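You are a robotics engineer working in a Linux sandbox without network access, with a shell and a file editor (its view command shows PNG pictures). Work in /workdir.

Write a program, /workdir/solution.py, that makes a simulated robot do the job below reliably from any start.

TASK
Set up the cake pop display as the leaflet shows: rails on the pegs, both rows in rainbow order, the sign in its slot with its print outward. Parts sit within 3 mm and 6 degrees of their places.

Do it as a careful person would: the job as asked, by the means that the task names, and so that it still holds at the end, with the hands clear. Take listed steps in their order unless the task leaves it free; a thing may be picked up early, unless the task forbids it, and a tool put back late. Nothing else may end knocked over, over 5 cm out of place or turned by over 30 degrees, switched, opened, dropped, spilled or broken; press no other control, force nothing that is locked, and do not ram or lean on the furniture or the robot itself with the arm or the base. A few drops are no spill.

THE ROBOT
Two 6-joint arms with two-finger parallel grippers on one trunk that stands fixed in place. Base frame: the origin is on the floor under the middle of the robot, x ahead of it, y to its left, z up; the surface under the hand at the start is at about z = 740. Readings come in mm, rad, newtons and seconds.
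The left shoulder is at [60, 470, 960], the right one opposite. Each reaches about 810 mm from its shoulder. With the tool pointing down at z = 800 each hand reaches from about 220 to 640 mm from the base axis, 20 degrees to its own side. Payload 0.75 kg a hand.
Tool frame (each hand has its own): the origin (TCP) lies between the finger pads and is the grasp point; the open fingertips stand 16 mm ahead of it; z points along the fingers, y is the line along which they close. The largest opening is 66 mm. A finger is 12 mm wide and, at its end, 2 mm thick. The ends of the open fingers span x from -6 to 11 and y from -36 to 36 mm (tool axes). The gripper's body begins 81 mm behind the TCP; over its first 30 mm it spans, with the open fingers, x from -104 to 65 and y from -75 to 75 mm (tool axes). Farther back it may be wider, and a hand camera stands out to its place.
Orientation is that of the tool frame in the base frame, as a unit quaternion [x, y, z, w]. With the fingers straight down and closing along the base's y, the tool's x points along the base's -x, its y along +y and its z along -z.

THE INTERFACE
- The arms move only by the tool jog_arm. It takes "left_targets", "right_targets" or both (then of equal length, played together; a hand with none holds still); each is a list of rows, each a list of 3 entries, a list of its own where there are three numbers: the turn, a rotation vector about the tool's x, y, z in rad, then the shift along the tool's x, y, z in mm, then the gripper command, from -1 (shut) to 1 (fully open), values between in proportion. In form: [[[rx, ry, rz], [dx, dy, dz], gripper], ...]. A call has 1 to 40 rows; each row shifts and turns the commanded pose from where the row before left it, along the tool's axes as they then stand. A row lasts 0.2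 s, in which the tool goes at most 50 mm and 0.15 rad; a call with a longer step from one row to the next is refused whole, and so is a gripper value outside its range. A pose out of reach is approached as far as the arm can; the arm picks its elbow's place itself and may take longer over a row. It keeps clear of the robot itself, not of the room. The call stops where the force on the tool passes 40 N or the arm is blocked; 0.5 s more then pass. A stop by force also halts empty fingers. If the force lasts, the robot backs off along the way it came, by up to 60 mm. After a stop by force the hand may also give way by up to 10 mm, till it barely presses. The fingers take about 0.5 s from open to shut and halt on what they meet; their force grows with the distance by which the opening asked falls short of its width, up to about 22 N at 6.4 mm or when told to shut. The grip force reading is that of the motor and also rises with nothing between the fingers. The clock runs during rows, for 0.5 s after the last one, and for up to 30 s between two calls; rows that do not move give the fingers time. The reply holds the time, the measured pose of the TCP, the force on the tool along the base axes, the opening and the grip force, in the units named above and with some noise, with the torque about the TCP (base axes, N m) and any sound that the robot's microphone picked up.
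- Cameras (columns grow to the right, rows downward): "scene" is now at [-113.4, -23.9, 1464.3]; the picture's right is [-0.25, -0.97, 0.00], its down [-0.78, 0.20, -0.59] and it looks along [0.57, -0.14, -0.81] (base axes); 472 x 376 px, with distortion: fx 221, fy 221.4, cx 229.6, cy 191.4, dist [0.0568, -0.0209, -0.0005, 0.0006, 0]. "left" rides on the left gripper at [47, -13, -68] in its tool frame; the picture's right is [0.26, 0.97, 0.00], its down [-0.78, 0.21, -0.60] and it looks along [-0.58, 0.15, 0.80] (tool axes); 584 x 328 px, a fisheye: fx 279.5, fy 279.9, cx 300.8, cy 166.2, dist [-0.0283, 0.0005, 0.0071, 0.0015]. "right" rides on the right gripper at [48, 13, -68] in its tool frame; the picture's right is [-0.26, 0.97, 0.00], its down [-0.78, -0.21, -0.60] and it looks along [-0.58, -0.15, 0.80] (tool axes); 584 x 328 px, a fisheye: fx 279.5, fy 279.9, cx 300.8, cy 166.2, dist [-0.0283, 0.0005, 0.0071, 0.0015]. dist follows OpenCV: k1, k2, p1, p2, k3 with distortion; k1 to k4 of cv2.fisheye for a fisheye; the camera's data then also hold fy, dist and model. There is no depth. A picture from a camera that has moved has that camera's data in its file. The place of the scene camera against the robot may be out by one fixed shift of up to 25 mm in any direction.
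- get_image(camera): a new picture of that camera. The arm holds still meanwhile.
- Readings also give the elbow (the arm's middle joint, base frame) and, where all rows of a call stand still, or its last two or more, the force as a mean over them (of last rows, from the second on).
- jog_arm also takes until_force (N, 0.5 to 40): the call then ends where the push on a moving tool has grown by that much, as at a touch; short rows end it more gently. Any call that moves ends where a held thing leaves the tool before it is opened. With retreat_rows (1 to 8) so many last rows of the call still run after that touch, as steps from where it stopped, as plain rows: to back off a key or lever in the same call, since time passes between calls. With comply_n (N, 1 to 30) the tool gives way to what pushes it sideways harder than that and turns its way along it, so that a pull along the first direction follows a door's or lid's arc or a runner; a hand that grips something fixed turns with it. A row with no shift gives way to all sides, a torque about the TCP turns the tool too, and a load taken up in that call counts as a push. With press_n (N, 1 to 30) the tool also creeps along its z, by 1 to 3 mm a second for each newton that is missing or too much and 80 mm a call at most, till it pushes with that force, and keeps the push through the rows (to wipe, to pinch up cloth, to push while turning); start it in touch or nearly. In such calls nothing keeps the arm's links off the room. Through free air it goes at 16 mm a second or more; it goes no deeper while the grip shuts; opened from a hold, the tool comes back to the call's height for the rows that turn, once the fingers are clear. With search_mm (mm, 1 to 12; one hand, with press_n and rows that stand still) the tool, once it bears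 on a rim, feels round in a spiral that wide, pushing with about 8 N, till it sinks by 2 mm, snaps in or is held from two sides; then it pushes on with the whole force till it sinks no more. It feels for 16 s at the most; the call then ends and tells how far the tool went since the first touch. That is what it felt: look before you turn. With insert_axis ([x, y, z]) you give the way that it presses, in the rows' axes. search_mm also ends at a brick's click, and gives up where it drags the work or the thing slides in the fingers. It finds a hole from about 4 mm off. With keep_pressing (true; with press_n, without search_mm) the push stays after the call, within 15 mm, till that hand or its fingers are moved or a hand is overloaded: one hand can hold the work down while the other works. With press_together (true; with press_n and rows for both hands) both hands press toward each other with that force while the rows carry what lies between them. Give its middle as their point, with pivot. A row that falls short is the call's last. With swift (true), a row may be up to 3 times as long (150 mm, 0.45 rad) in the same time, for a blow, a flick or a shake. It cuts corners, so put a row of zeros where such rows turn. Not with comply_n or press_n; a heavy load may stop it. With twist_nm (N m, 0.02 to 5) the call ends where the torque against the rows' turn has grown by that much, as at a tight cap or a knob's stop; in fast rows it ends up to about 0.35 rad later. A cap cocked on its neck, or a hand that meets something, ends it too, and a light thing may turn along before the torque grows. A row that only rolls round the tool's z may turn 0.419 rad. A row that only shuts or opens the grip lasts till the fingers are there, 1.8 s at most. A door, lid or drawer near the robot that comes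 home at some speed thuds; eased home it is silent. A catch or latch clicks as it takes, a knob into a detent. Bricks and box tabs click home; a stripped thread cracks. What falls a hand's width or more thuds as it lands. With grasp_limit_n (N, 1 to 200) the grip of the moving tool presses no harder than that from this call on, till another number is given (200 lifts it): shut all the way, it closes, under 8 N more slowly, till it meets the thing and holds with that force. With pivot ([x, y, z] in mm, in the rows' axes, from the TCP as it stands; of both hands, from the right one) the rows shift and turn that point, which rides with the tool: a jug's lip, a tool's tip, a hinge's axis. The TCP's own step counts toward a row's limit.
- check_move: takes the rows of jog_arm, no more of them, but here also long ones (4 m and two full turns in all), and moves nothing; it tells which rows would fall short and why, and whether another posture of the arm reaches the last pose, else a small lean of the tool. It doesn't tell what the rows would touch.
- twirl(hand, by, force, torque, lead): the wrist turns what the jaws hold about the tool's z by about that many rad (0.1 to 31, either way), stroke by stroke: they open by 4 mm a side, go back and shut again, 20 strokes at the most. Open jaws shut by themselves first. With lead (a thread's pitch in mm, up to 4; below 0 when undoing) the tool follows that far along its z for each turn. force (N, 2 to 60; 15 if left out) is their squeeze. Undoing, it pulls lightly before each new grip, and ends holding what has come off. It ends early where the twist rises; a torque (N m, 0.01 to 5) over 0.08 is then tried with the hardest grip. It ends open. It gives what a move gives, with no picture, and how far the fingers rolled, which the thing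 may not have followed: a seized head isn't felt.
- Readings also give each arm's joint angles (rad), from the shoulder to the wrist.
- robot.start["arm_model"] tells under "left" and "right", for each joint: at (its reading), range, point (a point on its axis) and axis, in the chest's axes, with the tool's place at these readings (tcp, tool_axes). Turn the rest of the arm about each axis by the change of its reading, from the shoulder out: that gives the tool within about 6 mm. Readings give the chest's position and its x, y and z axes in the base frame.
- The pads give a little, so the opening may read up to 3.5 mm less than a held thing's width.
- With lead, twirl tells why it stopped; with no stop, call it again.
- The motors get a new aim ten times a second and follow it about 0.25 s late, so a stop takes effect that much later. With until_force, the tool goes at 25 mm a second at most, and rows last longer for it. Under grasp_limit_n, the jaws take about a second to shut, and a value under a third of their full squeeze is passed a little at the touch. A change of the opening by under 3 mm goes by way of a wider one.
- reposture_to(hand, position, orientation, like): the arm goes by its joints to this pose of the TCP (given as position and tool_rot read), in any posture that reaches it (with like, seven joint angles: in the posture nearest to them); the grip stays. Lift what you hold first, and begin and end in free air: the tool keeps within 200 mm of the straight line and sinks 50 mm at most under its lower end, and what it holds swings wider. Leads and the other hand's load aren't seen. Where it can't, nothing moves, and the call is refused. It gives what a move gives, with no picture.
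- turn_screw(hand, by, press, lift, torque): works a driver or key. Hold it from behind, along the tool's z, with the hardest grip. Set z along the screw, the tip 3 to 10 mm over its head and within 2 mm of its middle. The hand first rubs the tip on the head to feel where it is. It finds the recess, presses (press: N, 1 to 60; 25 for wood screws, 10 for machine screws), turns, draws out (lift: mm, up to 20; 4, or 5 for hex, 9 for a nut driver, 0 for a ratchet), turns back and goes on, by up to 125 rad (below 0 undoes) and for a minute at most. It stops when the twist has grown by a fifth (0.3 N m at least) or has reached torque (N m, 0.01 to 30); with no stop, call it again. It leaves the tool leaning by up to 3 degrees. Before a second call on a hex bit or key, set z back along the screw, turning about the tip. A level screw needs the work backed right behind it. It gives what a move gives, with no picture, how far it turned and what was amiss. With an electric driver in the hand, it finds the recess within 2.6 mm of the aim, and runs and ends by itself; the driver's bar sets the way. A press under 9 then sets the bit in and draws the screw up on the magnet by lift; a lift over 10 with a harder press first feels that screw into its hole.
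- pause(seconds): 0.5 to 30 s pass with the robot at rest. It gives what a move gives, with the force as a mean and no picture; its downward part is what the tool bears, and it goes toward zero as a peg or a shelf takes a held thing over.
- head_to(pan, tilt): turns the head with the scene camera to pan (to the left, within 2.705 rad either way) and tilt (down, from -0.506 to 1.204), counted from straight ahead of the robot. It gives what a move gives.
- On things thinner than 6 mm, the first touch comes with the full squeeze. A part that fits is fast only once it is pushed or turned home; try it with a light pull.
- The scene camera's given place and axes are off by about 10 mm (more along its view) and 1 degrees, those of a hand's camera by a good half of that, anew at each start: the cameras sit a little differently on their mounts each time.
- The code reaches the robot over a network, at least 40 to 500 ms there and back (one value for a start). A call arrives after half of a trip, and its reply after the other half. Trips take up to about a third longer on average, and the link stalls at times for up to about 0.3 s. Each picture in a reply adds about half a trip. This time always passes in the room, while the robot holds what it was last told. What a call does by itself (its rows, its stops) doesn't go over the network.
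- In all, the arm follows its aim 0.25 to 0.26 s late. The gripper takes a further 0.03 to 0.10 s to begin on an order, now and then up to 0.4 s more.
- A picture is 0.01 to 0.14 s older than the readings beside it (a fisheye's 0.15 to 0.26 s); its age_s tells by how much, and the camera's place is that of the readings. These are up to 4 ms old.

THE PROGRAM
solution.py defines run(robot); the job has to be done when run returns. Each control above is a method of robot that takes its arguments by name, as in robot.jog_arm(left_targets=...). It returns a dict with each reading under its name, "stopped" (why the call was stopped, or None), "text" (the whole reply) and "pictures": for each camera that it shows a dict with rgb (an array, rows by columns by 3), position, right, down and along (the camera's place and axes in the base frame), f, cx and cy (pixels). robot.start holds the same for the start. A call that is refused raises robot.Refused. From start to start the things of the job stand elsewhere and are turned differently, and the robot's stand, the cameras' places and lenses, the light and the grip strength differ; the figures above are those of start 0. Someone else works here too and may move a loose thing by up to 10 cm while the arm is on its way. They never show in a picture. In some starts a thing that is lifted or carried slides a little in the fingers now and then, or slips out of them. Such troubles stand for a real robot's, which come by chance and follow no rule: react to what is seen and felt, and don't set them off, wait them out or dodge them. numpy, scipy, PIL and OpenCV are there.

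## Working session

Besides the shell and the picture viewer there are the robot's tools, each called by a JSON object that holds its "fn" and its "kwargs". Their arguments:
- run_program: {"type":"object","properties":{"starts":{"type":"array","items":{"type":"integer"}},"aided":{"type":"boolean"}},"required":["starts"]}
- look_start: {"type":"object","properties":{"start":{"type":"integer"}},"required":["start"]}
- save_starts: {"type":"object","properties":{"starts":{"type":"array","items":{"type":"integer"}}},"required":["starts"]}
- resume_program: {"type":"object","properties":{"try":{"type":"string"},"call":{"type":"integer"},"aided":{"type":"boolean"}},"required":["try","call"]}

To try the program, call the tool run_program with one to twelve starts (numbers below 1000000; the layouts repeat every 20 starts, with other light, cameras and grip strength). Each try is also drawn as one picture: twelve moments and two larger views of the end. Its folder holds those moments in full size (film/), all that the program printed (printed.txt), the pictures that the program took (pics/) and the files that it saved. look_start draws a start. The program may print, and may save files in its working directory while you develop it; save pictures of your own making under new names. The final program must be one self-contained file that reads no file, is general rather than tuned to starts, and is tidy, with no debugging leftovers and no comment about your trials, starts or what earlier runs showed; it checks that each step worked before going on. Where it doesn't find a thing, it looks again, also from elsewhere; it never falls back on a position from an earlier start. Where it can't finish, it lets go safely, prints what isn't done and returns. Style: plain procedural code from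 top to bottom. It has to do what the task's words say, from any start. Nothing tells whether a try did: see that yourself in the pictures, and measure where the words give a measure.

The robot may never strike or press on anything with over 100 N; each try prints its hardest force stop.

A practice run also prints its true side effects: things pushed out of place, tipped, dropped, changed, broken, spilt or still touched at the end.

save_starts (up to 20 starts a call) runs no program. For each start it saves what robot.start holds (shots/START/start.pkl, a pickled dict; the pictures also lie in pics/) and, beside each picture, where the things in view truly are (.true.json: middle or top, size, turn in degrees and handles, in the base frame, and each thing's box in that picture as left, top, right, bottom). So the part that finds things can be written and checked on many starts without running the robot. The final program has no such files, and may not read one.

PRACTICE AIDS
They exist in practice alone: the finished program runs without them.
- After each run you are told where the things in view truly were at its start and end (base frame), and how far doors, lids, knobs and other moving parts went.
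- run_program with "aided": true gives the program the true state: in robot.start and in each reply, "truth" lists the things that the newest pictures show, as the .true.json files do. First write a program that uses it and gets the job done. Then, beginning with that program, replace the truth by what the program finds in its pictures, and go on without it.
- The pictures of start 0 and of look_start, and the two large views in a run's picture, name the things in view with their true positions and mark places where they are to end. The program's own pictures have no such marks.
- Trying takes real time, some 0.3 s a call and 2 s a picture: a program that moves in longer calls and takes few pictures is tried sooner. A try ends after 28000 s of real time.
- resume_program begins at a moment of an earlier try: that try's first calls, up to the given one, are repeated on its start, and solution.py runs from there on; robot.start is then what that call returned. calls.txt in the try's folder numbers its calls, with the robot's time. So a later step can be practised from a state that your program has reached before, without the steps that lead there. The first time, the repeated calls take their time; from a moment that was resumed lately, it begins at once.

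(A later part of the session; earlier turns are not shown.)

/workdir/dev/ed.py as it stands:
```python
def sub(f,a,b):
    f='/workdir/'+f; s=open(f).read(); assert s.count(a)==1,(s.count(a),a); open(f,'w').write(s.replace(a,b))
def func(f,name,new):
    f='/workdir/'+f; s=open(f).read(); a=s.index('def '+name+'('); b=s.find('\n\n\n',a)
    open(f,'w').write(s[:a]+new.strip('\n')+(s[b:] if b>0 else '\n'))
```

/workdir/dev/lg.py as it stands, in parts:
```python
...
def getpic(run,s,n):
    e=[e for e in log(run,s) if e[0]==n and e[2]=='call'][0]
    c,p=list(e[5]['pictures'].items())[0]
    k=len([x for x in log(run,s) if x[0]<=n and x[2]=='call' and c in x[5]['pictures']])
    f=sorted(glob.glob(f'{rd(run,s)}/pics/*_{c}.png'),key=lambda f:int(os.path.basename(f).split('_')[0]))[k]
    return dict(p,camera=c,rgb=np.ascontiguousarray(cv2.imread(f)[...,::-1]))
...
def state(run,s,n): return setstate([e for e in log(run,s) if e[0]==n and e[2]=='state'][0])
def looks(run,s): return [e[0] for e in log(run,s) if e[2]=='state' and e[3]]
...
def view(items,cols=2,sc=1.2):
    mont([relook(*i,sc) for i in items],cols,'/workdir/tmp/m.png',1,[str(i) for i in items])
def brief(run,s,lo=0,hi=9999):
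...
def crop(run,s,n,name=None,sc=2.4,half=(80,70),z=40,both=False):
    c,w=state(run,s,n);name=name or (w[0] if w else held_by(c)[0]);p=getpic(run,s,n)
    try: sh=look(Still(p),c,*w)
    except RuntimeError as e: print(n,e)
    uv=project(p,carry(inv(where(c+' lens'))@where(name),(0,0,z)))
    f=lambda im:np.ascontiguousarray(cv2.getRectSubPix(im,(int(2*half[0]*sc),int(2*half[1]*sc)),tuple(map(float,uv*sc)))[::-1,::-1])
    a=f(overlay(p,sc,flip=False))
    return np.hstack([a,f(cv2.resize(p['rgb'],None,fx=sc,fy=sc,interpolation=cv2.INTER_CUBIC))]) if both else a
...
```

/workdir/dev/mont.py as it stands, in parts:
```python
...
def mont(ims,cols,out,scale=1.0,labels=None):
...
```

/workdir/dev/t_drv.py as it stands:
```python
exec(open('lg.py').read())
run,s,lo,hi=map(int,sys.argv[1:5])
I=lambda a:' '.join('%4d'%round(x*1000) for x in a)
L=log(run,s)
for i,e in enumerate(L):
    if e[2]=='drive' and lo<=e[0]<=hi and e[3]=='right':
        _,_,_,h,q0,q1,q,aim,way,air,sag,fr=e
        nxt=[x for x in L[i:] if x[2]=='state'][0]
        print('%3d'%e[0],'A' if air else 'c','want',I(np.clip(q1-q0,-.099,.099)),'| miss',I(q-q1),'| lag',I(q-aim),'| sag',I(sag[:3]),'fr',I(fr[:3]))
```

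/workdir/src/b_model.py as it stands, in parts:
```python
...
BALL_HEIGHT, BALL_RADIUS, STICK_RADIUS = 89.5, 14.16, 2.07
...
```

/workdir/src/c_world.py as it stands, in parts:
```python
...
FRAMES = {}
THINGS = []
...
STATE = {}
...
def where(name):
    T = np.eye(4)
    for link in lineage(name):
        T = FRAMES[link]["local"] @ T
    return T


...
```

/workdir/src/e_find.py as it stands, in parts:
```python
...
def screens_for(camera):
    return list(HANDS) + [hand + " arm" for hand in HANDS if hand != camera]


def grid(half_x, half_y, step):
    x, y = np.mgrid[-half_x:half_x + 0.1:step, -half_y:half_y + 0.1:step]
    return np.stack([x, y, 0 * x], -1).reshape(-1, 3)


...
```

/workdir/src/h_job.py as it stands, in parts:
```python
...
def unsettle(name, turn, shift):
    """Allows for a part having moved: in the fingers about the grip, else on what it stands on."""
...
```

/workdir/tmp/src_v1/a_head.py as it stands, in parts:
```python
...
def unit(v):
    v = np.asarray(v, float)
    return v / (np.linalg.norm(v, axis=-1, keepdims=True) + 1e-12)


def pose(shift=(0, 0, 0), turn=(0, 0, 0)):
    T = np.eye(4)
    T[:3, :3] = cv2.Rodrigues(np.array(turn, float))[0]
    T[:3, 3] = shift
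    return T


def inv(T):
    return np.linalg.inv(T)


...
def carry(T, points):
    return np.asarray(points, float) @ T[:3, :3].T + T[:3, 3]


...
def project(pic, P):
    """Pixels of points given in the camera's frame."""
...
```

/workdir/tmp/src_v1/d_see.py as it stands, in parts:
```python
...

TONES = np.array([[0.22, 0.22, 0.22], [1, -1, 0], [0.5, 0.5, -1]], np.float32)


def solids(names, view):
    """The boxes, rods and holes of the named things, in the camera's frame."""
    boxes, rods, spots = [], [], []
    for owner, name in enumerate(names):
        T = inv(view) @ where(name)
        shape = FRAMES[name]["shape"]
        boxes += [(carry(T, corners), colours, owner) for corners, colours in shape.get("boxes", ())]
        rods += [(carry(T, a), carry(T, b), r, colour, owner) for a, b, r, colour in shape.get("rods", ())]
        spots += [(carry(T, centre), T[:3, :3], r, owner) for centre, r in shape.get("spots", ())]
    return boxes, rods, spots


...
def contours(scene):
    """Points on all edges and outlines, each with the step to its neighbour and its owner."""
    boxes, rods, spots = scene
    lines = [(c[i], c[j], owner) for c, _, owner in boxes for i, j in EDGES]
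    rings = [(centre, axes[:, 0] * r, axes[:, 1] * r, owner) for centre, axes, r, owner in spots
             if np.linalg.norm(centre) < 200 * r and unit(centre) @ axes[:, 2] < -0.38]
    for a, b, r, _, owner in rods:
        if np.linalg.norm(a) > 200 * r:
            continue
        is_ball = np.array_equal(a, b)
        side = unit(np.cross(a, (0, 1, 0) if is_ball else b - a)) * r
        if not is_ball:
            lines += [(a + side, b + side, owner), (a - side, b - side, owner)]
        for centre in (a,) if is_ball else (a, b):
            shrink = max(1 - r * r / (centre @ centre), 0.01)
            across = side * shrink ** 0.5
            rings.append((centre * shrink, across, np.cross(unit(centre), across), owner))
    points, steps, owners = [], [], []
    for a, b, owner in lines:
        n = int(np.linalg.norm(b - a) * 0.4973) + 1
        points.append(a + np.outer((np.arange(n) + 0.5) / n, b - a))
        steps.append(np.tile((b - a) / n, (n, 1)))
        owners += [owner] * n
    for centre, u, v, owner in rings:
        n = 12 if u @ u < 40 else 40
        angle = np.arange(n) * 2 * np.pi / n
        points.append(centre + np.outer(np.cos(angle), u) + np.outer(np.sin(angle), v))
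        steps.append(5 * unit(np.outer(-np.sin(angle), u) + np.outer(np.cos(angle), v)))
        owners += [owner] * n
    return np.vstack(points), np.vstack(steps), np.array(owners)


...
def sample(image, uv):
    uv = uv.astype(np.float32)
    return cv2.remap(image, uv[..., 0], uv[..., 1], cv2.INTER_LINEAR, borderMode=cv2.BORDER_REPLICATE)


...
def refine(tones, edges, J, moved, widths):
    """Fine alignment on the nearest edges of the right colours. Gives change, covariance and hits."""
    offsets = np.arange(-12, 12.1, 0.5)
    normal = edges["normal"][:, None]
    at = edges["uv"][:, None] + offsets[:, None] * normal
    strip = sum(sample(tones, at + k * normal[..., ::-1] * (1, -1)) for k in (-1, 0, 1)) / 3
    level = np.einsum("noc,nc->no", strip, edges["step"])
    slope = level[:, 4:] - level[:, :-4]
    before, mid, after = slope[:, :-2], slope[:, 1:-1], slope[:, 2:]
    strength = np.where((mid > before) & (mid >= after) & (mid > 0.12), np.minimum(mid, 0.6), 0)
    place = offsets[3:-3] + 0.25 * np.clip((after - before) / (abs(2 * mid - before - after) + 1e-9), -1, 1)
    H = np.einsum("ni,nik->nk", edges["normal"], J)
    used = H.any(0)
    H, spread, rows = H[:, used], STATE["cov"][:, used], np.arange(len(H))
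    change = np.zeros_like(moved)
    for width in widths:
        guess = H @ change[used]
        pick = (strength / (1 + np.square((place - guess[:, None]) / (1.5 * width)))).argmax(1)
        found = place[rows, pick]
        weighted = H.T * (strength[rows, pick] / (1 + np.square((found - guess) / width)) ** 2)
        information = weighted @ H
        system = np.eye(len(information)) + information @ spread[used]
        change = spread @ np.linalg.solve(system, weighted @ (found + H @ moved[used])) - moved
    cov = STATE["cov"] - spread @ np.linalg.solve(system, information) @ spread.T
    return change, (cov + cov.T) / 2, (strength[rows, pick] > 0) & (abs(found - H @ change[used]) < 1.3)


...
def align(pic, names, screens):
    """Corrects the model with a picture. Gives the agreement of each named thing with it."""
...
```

View /workdir/tmp/m.png

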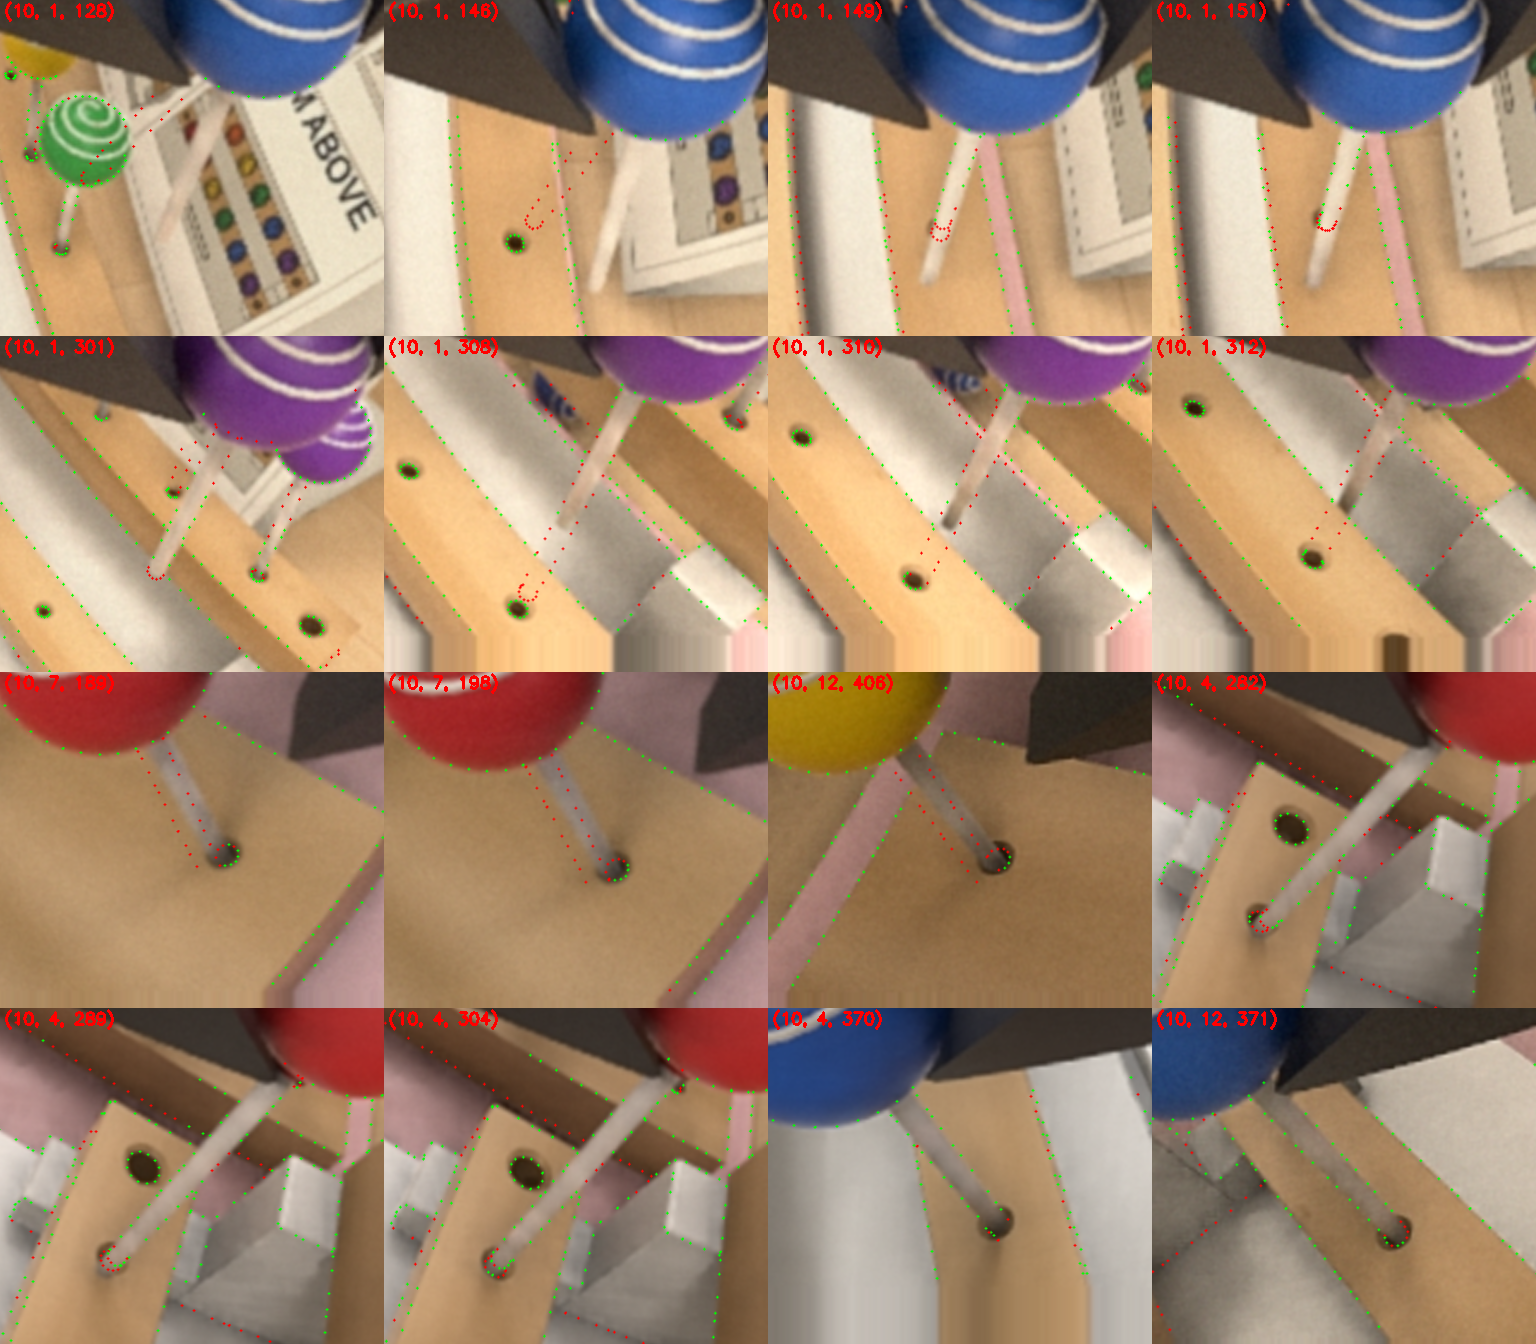

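```bash
cd /workdir/dev; python -c "
exec(open('lg.py').read())
brief(10,4,449,492)
print([n for n in looks(10,4) if 270<n<283 or 455<n<492])
view([(10,4,471),(10,4,472),(10,4,474),(10,4,475),(10,7,189),(10,4,280)],2,1.4)
"; python t_drv.py 10 4 458 492
```

```text
4  80 #449seated(0.1,0.1,0.0)
#449 t564 sign->stand 0 right g3/34: 69 G(-0.3,-0.8,0.3) 61 G(0.0,0.3,0.2) gap4.8 81/75 60/73 L(1.6,4.4,14.2|0.1,0.0,1.1|21) L(-0.8,0.3,7.6|0.0,0.0,0.8|15) L(-1.8,-0.4,7.5|-0.0,0.0,0.7|13) L(-1.9,-0.2,7.1|0.1,0.0,0.7|14) L(-1.3,0.3,6.9|0.2,0.0,0.7|14) L(-1.3,0.9,7.0|0.4,0.0,0.9|18) L(-0.4,0.4,6.8|0.7,0.0,1.1|20) 61/73 L(-0.5,0.6,6.8|0.7,0.0,0.9|18) 60/73 #475bite(-3.1,-2.3,-6.4,-6.0,-2.5,-6.5) 59/76 L(-2.5,0.1,6.9|1.6,0.1,0.7|17) L(-1.6,0.3,7.3|0.1,0.0,0.0|1) L(-2.1,1.0,7.3|0.4,0.0,0.2|4) L(-1.7,1.2,7.2|0.4,0.0,0.2|4) L(-1.7,0.7,7.2|0.6,0.0,0.2|5) L(-1.3,0.4,7.2|0.6,0.0,0.2|5) L(-1.4,0.4,7.0|1.1,0.1,0.2|8) L(-1.8,0.1,7.1|0.3,0.0,0.1|6) L(0.1,0.6,7.2|0.4,0.0,0.1|2) 59/73 L(0.3,0.4,7.4|0.5,0.0,-0.0|4) 57/73 #491bite(-3.8,-3.3,-7.3,-5.1,-3.4,-6.3)
[272, 276, 278, 280, 282, 460, 461, 463, 464, 471, 472, 474, 475, 477, 478, 487, 488, 490, 491]
189 pop red 1 not seen where expected
458 A want   99   99  -99  -99   99   99 | miss    0   -5    7   -8   -3    1 | lag    0   -6   13   -8   -2    1 | sag    0   14    0 fr    2   13    6
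462 A want    2   89  -43   -4    2   13 | miss   -2    2   -4   -7    3    3 | lag   -4    1    2   -4    4    0 | sag    0   14    0 fr    2   14    6
465 A want    4   25  -16    0    0    0 | miss   -1   -4   -1   -2    0    4 | lag   -3   -4    5   -2    1    4 | sag    0   14    0 fr    2   13    6
466 A want    1    4    1    0    0    0 | miss   -1   -2   -3    0   -3    0 | lag   -4   -3   -3    0   -2    0 | sag    0   14    0 fr    2   14    6
467 A want    2    1    6    0    0    0 | miss   -2   -1   -4   -1   -2   -2 | lag   -4   11  -10   -1   -1   -2 | sag    0   14    0 fr    2   14    6
468 A want    2    1    6    0    0    0 | miss   -2   -3    1    0   -4   -2 | lag   -4    9   -6    0   -3   -2 | sag    0   14    0 fr    3   14    6
469 A want    2    2    3    0    0    0 | miss   -1   -3   -2   -4    1   -2 | lag   -4   -4   -8   -4    2   -2 | sag    0   14    0 fr    3   14    6
470 A want    3    3    1    0    0    0 | miss    0   -3   -1   -3    1   -1 | lag   -3   -4   -1   -3    2   -1 | sag    0   14    0 fr    3   14    6
473 c want    0   21    0    0    0    0 | miss   -2  -15   -9    0    0  -13 | lag   -2  -17   -9    0    1  -13 | sag    0   14    0 fr    3   14    6
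476 c want    0   -1    0    0    0    0 | miss    0    2   -4   -4    7    2 | lag    0   15   -4   -4    8    2 | sag    0   14    0 fr    3   14    6
479 A want   -2   -5   17   17  -13   18 | miss   -3   -1   -7    1    5   -4 | lag    0   25  -13   -2   11   -6 | sag    0   14    0 fr    3   14    6
480 A want    2    2    3    0    0    0 | miss   -2   -3   -2   -4   -1   -5 | lag   -5   -4   -8   -4    0   -5 | sag    0   14    0 fr    3   14    7
481 A want    4    3    3    0    0    0 | miss   -4   -3   -2    0    1    0 | lag   -6   -4   -9    0    2    0 | sag    0   14    0 fr    3   14    7
482 A want    4    3    1    0    0    0 | miss   -3   -3   -1    0   -1   -2 | lag   -6   -5   -1    0    0   -2 | sag    0   14    0 fr    3   14    7
483 A want    3    2    3    0    0    0 | miss   -2   -3   -2    0    0    0 | lag   -5   -4   -9    0    1    0 | sag    0   14    0 fr    3   15    7
484 A want    2    3    2    0    0    0 | miss   -2   -3   -1    0   -1   -9 | lag   -5   -5   -8    0    0   -9 | sag    0   14    0 fr    3   15    7
485 A want    1    2    4    4   -2   19 | miss   -1   -2   -4   -4    0   -5 | lag   -4   -4  -11   -7    6   -8 | sag    0   14    0 fr    3   15    7
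486 A want    2    1    4    0    0    0 | miss   -2   -5    2    4    0   -3 | lag   -5    7   -5    4    1   -3 | sag    0   14    0 fr    3   15    7
489 c want    0   22    0    0    0    0 | miss    1  -16  -11   -6   -4   -2 | lag    1  -18  -11   -6   -3   -2 | sag    0   14    0 fr    4   15    7
492 c want    0    0    0    0    0    0 | miss    0    1   -1    0    3    0 | lag    0   13   -1    0    4    0 | sag    0   14    0 fr    4   15    7
```

View /workdir/tmp/m.png

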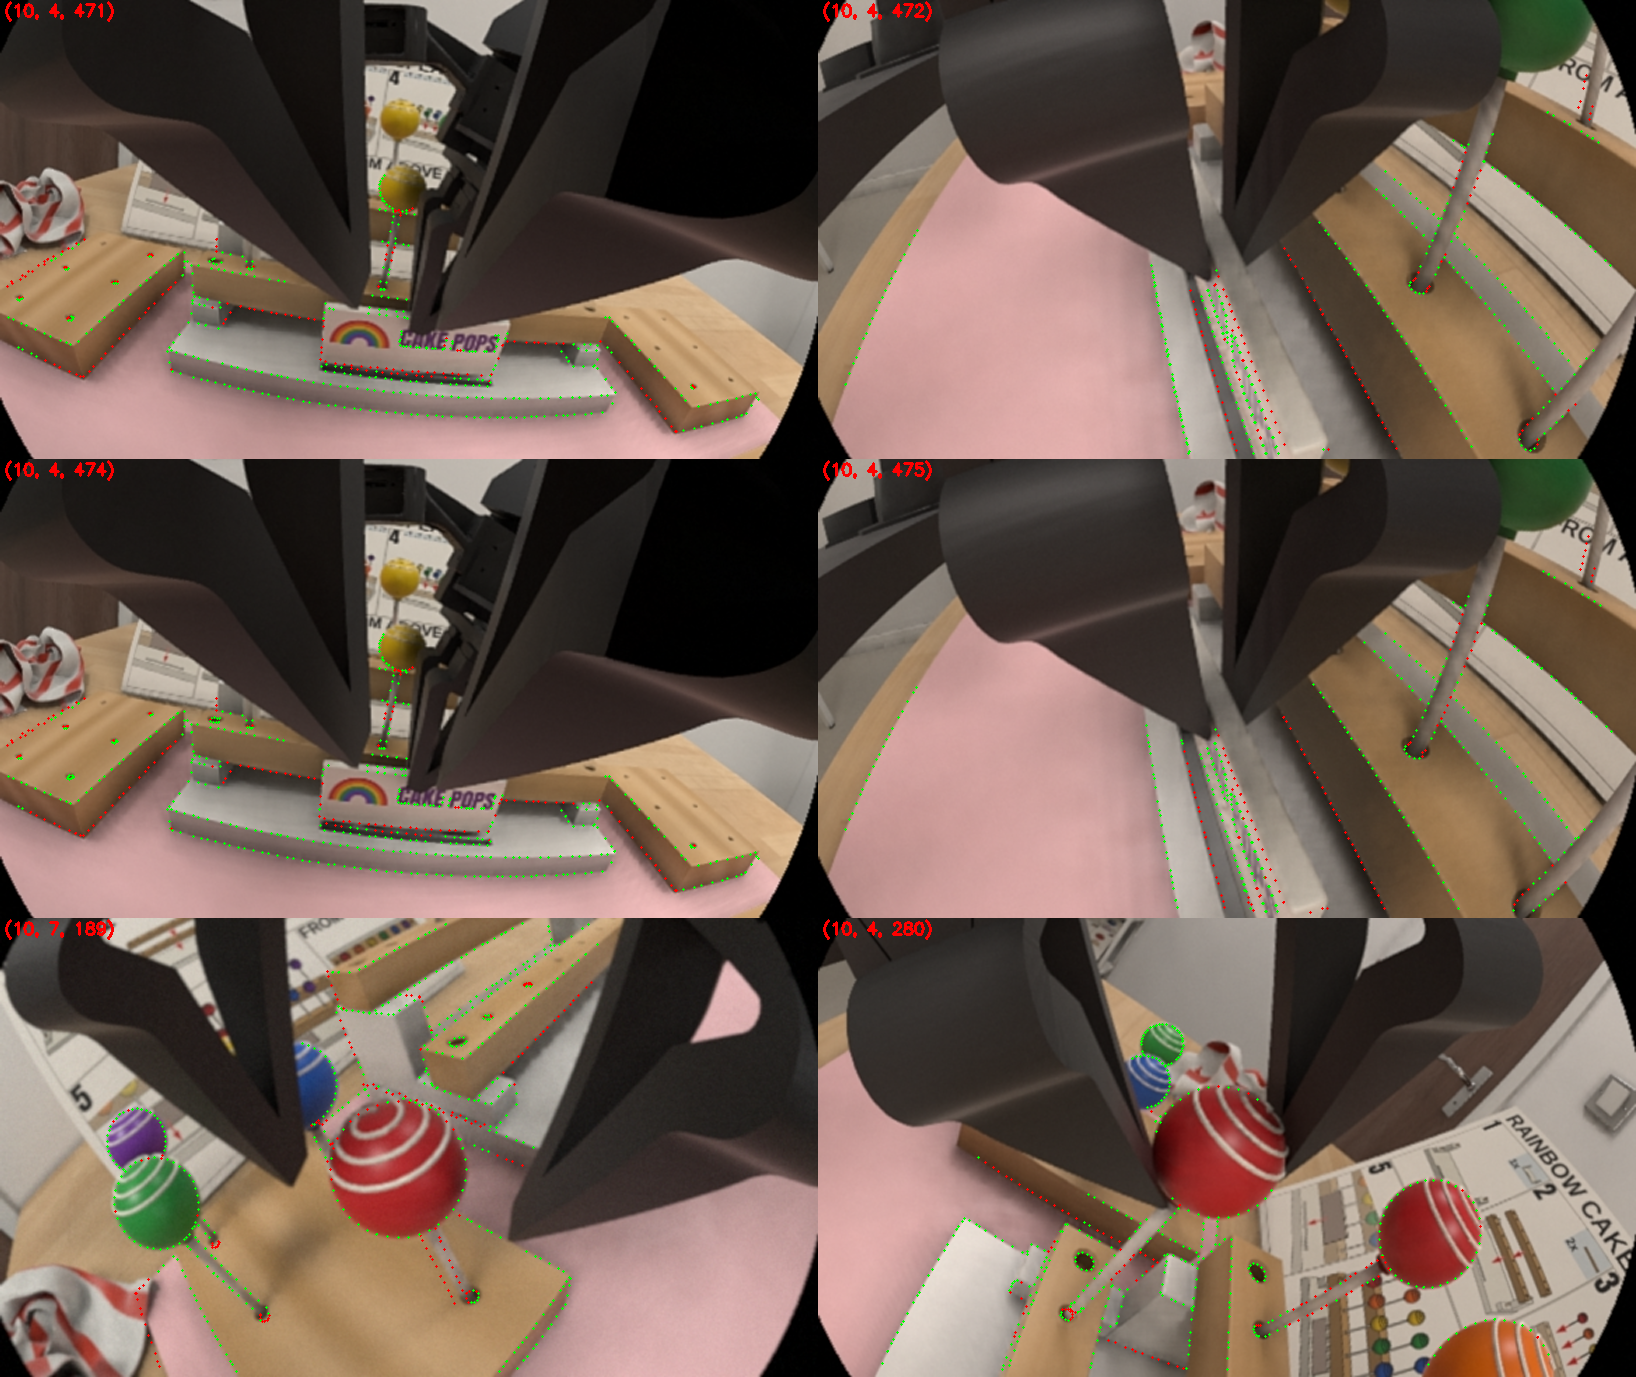

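```bash
cd /workdir; ls runs/010_start4 runs/010_start4/film; python -c "
import cv2;print(cv2.imread('runs/010_start4/film.png').shape)"
```

```text
runs/010_start4:
calls.txt
film
film.png
log.pkl
pics
printed.txt
solution.py

runs/010_start4/film:
00_0s.png
01_43s.png
02_73s.png
03_126s.png
04_178s.png
05_262s.png
06_369s.png
07_534s.png
08_624s.png
09_764s.png
10_854s.png
11_977s.png
(1000, 1280, 3)
```

```bash
cd /workdir/dev; python -c "
exec(open('lg.py').read())
for n in (463,471,474):
  state(10,4,n);T=inv(where('right'))
  print(n,'sign',FRAMES['sign']['local'][:3,3],(inv(where('stand'))@where('right'))[:3].round(2).tolist())
  for k in THINGS:
    if 'pop' in k:
        c=carry(T@where(k),(0,0,BALL_HEIGHT))
        if abs(c[1])<70 and abs(c[0])<130: print('   ',k,c)
a=cv2.imread('../runs/010_start4/film.png')[...,::-1]
b=cv2.imread('../runs/010_start4/film/11_977s.png')[...,::-1];print(b.shape)
mont([np.ascontiguousarray(a[520:])],1,'../tmp/m.png',1.3)
"; ls ../runs/010_start4/pics | grep scene
```

```text
463 sign [14.07  0.33 44.5 ] [[0.02, -1.0, 0.06, -57.29], [-0.95, -0.0, 0.3, -1.55], [-0.3, -0.07, -0.95, 78.0]]
    pop red 1 [-128.18  -45.48   -7.58]
    pop orange 1 [-82.07 -50.41 -22.85]
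    pop yellow 1 [-35.22 -46.53 -37.78]
    pop green 2 [  9.8  -49.46 -52.39]
    pop blue 2 [ 46.66 -50.59 -63.34]
    pop purple 1 [ 89.35 -50.75 -76.54]
471 sign [13.96  0.09 44.64] [[0.04, -1.0, 0.06, -57.54], [-0.95, -0.02, 0.3, 1.18], [-0.3, -0.07, -0.95, 70.94]]
    pop red 1 [-126.76  -48.29  -16.07]
    pop orange 1 [-80.63 -52.53 -30.9 ]
    pop yellow 1 [-33.61 -48.02 -45.38]
    pop green 2 [ 11.57 -50.3  -59.7 ]
    pop blue 2 [ 48.71 -50.94 -70.45]
    pop purple 1 [ 91.24 -50.48 -83.22]
474 sign [13.68  0.03 44.77] [[0.05, -1.0, 0.07, -54.98], [-0.95, -0.03, 0.3, 1.24], [-0.3, -0.08, -0.95, 70.78]]
    pop red 1 [-126.36  -47.29  -16.06]
    pop orange 1 [-80.33 -51.02 -30.92]
    pop yellow 1 [-33.34 -46.01 -45.52]
    pop green 2 [ 11.38 -47.55 -59.81]
    pop blue 2 [ 49.28 -48.04 -70.83]
    pop purple 1 [ 91.44 -47.14 -83.54]
(400, 640, 3)
000_scene.json
000_scene.png
005_scene.json
005_scene.png
046_scene.json
046_scene.png
165_scene.json
165_scene.png
625_scene.json
625_scene.png
726_scene.json
726_scene.png
809_scene.json
809_scene.png
884_scene.json
884_scene.png
```

View /workdir/runs/010_start4/film/11_977s.png

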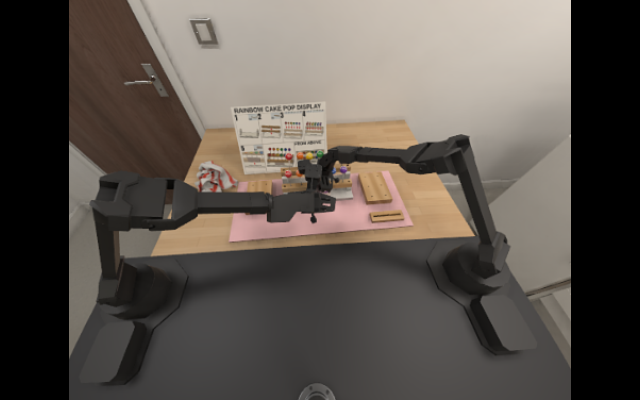

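```bash
cd /workdir/dev; python -c "
exec(open('lg.py').read())
ims=[]
for it in ((10,4,276),(10,4,278),(10,4,284),(10,12,309),(10,4,413),(10,7,149)):
    try: ims.append(crop(*it,sc=9,half=(14,14),z=2,both=True))
    except Exception as e: print(it,e)
top=np.vstack([np.hstack(ims[:3]),np.hstack(ims[3:6])]) if len(ims)==6 else np.hstack(ims[:3])
S=[]
for run,s,n in ((10,4,460),(10,4,471)):
    c,w=state(run,s,n);p=getpic(run,s,n);align(p,THINGS,screens_for(c))
    z,y=np.mgrid[46:-4:-.125,60:-60:-.125];P=np.stack([0*y-3,y,z],-1)
    im=sample(p['rgb'],project(p,carry(inv(where(c+' lens'))@where('sign'),P))).copy()
    im[(np.arange(0,50,10)*8+48),::4]=255;im[::4,40::80]=255
    S.append(im)
S=np.hstack(S);S=cv2.resize(S,(top.shape[1],S.shape[0]*top.shape[1]//S.shape[1]),interpolation=cv2.INTER_AREA)
cv2.imwrite('../tmp/m.png',np.vstack([top,S])[...,::-1])
"
```

```text
(10, 4, 413) list index out of range
```

View /workdir/tmp/m.png

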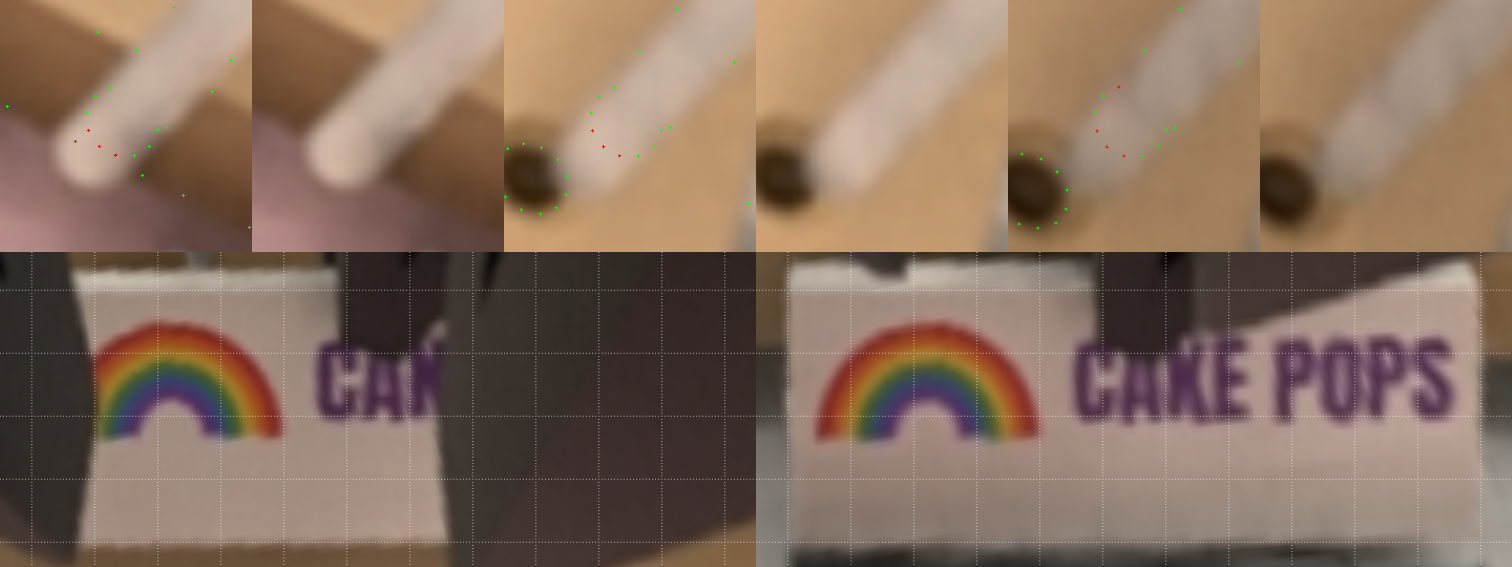

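```bash
cd /workdir/dev; python - <<'E'
exec(open('ed.py').read())
sub('src/d_see.py','''        rods += [(carry(T, a), carry(T, b), r, colour, owner) for a, b, r, colour in shape.get("rods", ())]
''','''        rods += [(carry(T, a), carry(T, b), r, colour, owner if r > STICK_RADIUS else UNTRACKED)
                 for a, b, r, colour in shape.get("rods", ())]
''')
sub('src/d_see.py','''np.float32)


def solids''','''np.float32)
UNTRACKED = 999


def solids''')
sub('src/d_see.py','''in the camera's frame."""
    boxes, rods''','''in the camera's frame. Sticks only hide things."""
    boxes, rods''')
sub('src/d_see.py','if np.linalg.norm(a) > 200 * r:','if owner == UNTRACKED or np.linalg.norm(a) > 150 * r:')
sub('src/d_see.py','    points, steps, owners = [], [], []','    points, steps, owners = [np.zeros((0, 3))], [np.zeros((0, 3))], []')
sub('src/d_see.py','np.array(owners)','np.array(owners, int)')
open('/workdir/src/d_see.py','a').write('''

def find_tip(pic, name, level):
    """Turns a held pop about its ball to where its pale stick ends over the wood. Gives whether that is plain."""
    ball = where(name) @ pose((0, 0, BALL_HEIGHT))
    length = np.clip(ball[2, 3] - level, 60, BALL_HEIGHT) - STICK_RADIUS
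    ball = inv(where(pic["camera"] + " lens")) @ ball
    rgb = cv2.GaussianBlur(pic["rgb"].astype(np.float32), (0, 0), 0.8) + 1
    around = sample(rgb, project(pic, carry(ball, grid(14, 14, 1) - (0, 0, length)))[None])[0]
    pale = (rgb[..., 2] - np.percentile(around[:, 2] / around[:, 0], 30) * rgb[..., 0]) / np.median(around[:, 0])
    angles = np.linspace(-1.2, 1.2, 7)[:, None, None]
    best = np.array([0, 0, -length])
    for half, step, cap in ((24, 0.75, 0.12), (1.2, 0.15, 1)):
        ends = best + grid(half, half, step)
        axis = unit(ends) @ ball[:3, :3].T
        line = ball[:3, 3] + axis * (length - np.arange(0, 48, 4))[:, None, None]
        side = unit(np.cross(line[0], axis))
        rim = np.cos(angles) * np.cross(side, unit(line[0])) + np.sin(angles) * side
        inside, left, right, within, beyond = (sample(pale, project(pic, points)) for points in (
            line, line + 3.2 * side, line - 3.2 * side, line[0] + 1.1 * rim, line[0] + 3 * rim))
        shaft = np.clip(inside - np.maximum(left, right), 0, cap)[:5].mean(0)
        tip = np.clip(within - beyond, -cap, cap).mean(0)
        score = shaft + tip + np.minimum(inside, 0.1).mean(0) - 0.002 * np.linalg.norm(ends[:, :2], axis=1)
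        k = score.argmax()
        best = ends[k]
    STATE["tip"] = (shaft[k], tip[k], inside[2:, k].min(), (within - beyond)[2:5, k].mean(), best, project(pic, line[0, k] + 2.07 * rim[:, k]))  #DEV
    if shaft[k] < 0.05 or (within - beyond)[2:5, k].mean() < 0.03 or inside[2:, k].min() < 0.03:
        return False
    turn = pose((0, 0, BALL_HEIGHT), np.cross((0, 0, -1), unit(best))) @ pose((0, 0, -BALL_HEIGHT))
    FRAMES[name]["local"] = FRAMES[name]["local"] @ turn
    return True
''')
E
cat > t_tip.py <<'E'
exec(open('lg.py').read())
ims=[];T=[]
for run,s in eval(sys.argv[1]):
    for n in looks(run,s):
        c,w=state(run,s,n)
        if len(w)!=2 or 'pop' not in w[0]: continue
        p=getpic(run,s,n);unsettle(w[0],.01,1);sh=align(p,THINGS,screens_for(c))
        ok=find_tip(p,w[0],where(w[1])[2,3]+25);t=STATE['tip']
        uv=t[5].mean(0);sc=2.5
        im=cv2.resize(cv2.getRectSubPix(p['rgb'],(44,44),tuple(map(float,uv))),None,fx=sc,fy=sc,interpolation=cv2.INTER_CUBIC)
        for u in t[5]: cv2.circle(im,tuple(np.round(((u-uv+22)*sc-.5)*16).astype(int).tolist()),10,(0,255,0) if ok else (255,0,0),-1,8,4)
        cv2.putText(im,'%d/%d %d'%(s,n,100*sh[w[0]]),(1,10),0,.38,(0,0,160));cv2.putText(im,'%d %d %d d%.1f'%(100*t[0],100*t[3],100*t[2],np.hypot(*t[4][:2])),(1,106),0,.38,(0,0,160))
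        ims.append(im)
mont(ims,15,'../tmp/m.png',1)
E
python t_tip.py "[(10,1),(10,12),(10,4)]"
```

```text
(no output)
```

View /workdir/tmp/m.png

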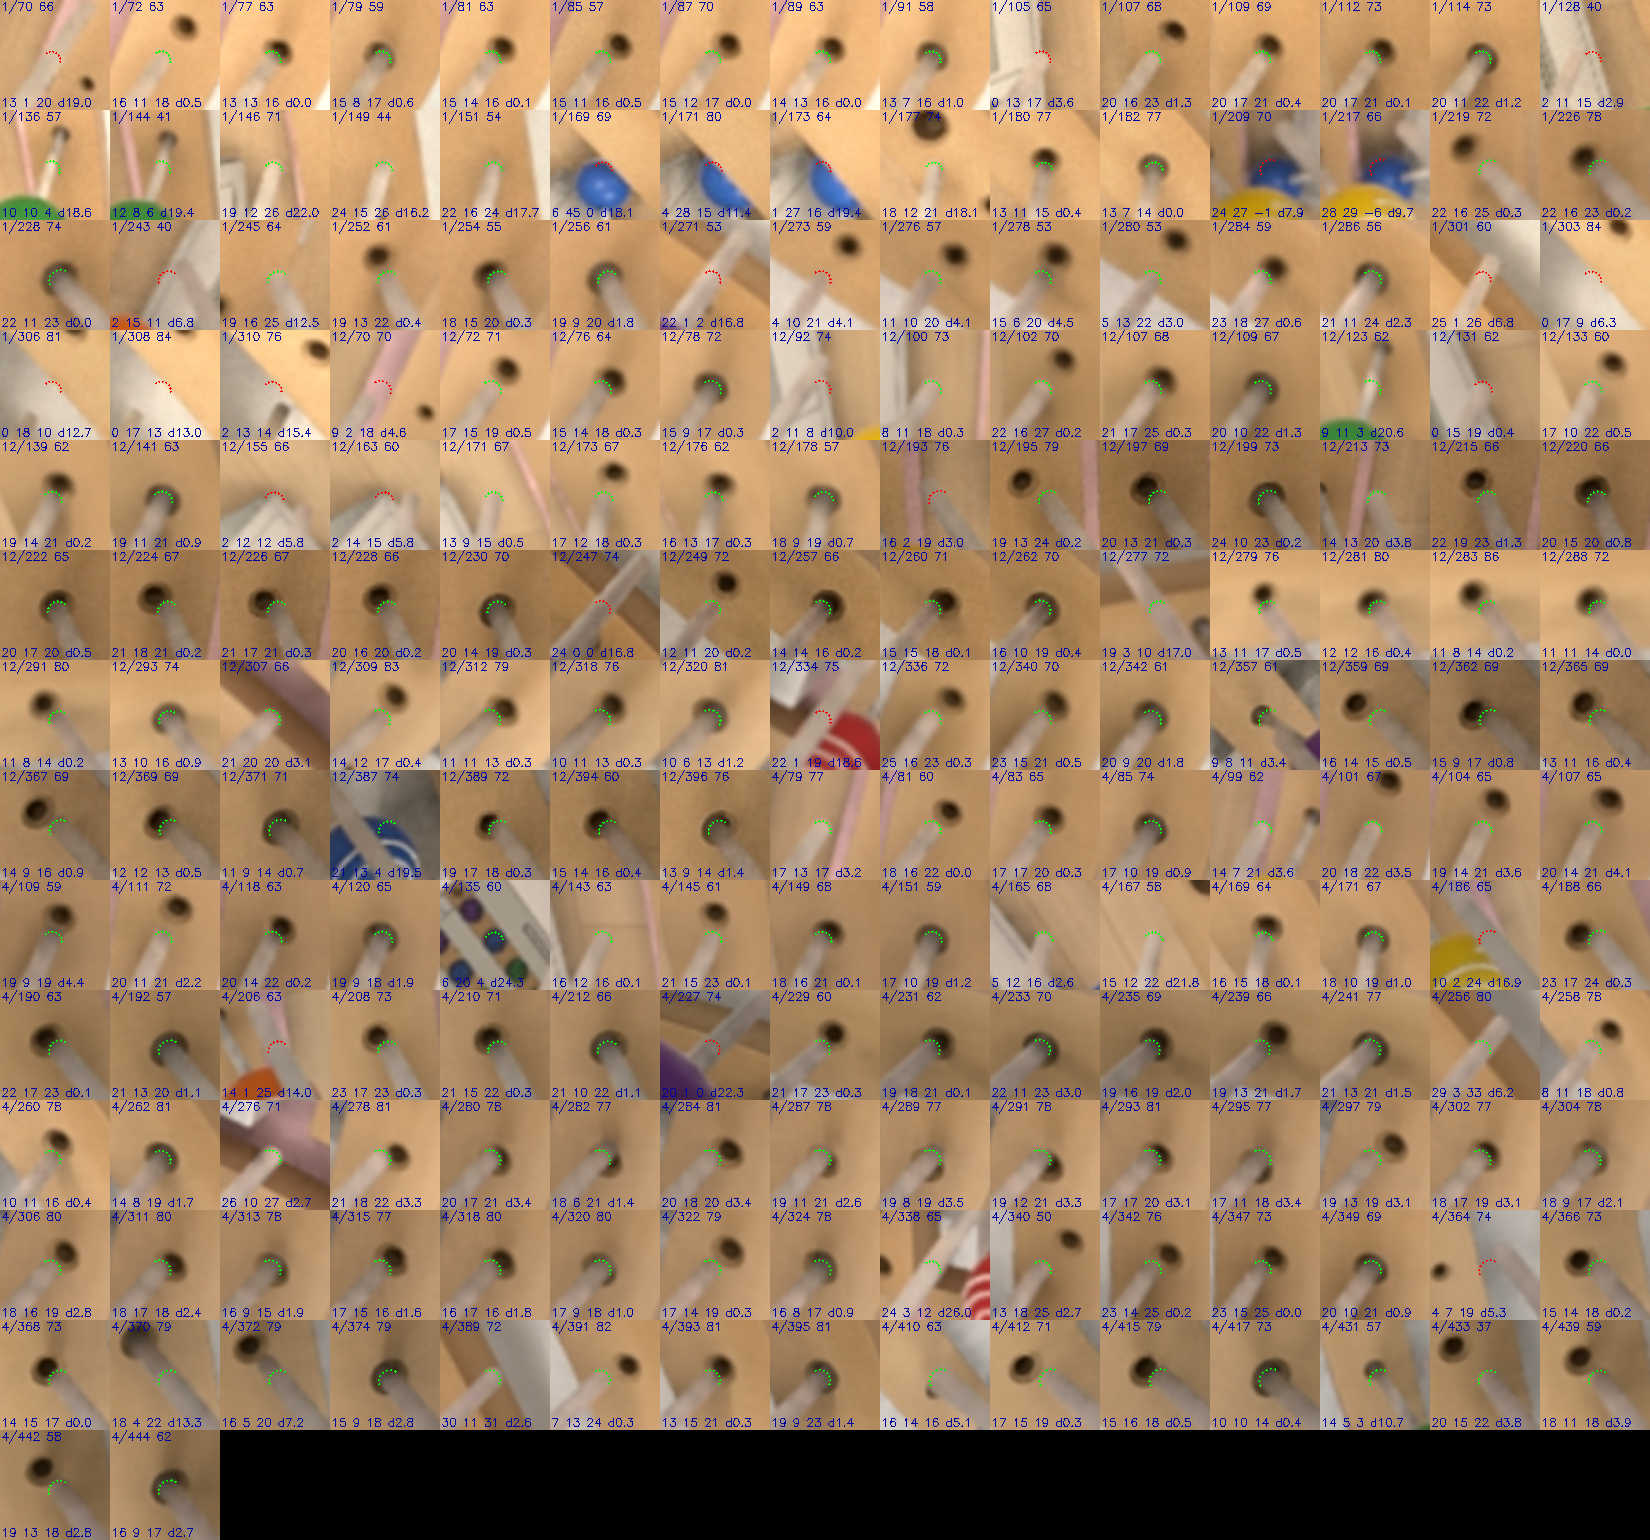

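```bash
cd /workdir/dev; python - <<'E'
exec(open('ed.py').read())
sub('src/d_see.py','''        tip = np.clip(within - beyond, -cap, cap).mean(0)
        score = shaft + tip +''','''        tip = np.clip(within - beyond, -cap, cap)
        score = shaft + tip.mean(0) + tip.min(0) +''')
sub('src/d_see.py','np.linspace(-1.2, 1.2, 7)','np.linspace(-1, 1, 5)')
sub('src/d_see.py','(shaft[k], tip[k], inside[2:, k].min(), (within - beyond)[2:5, k].mean(),','(shaft[k], 0, inside[2:, k].min(), tip[:, k].min(),')
sub('src/d_see.py','if shaft[k] < 0.05 or (within - beyond)[2:5, k].mean() < 0.03 or inside[2:, k].min() < 0.03:','if shaft[k] < 0.04 or tip[:, k].min() < 0.035 or inside[2:, k].min() < 0.03:')
sub('src/d_see.py','''    return change, (cov + cov.T) / 2, (strength[rows, pick] > 0) & (abs(found - H @ change[used]) < 1.3)''','''    near = 1.1 + 0.35 * np.linalg.norm(edges["flow"][:, 0], axis=1)
    return change, (cov + cov.T) / 2, (strength[rows, pick] > 0) & (abs(found - H @ change[used]) < near)''')
sub('dev/t_tip.py',"        p=getpic","        if where(w[0])[2,3]-where(w[1])[2,3]>60: continue\n        p=getpic")
sub('dev/t_tip.py',"        ims.append(im)","        T.append((sh[w[0]],sh[w[1]],t[0],t[3]))\n        if not ok or np.hypot(*t[4][:2])>2.5 or t[3]<.06 or min(T[-1][:2])<.55: ims.append(im)")
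open('t_tip.py','a').write("print(np.percentile(T,[0,3,10,50],axis=0))\n")
E
python t_tip.py "[(10,1),(10,12),(10,4),(10,7),(7,2),(7,3),(7,5),(7,10)]"
```

```text
[[0.55 0.37 0.   0.06]
 [0.59 0.53 0.05 0.08]
 [0.67 0.69 0.13 0.09]
 [0.81 0.83 0.19 0.12]]
```

View /workdir/tmp/m.png

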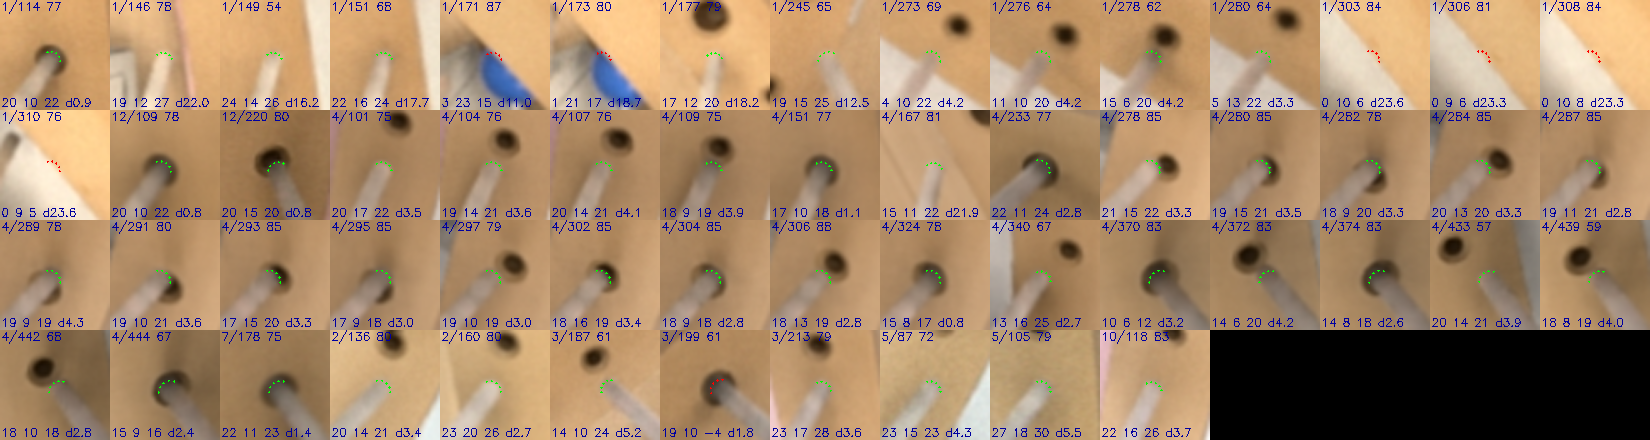

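```bash
cd /workdir/dev; python -c "
exec(open('lg.py').read())
view([(10,1,114),(10,12,109),(10,12,220),(10,4,151)],2,1.4)
"
```

```text
(no output)
```

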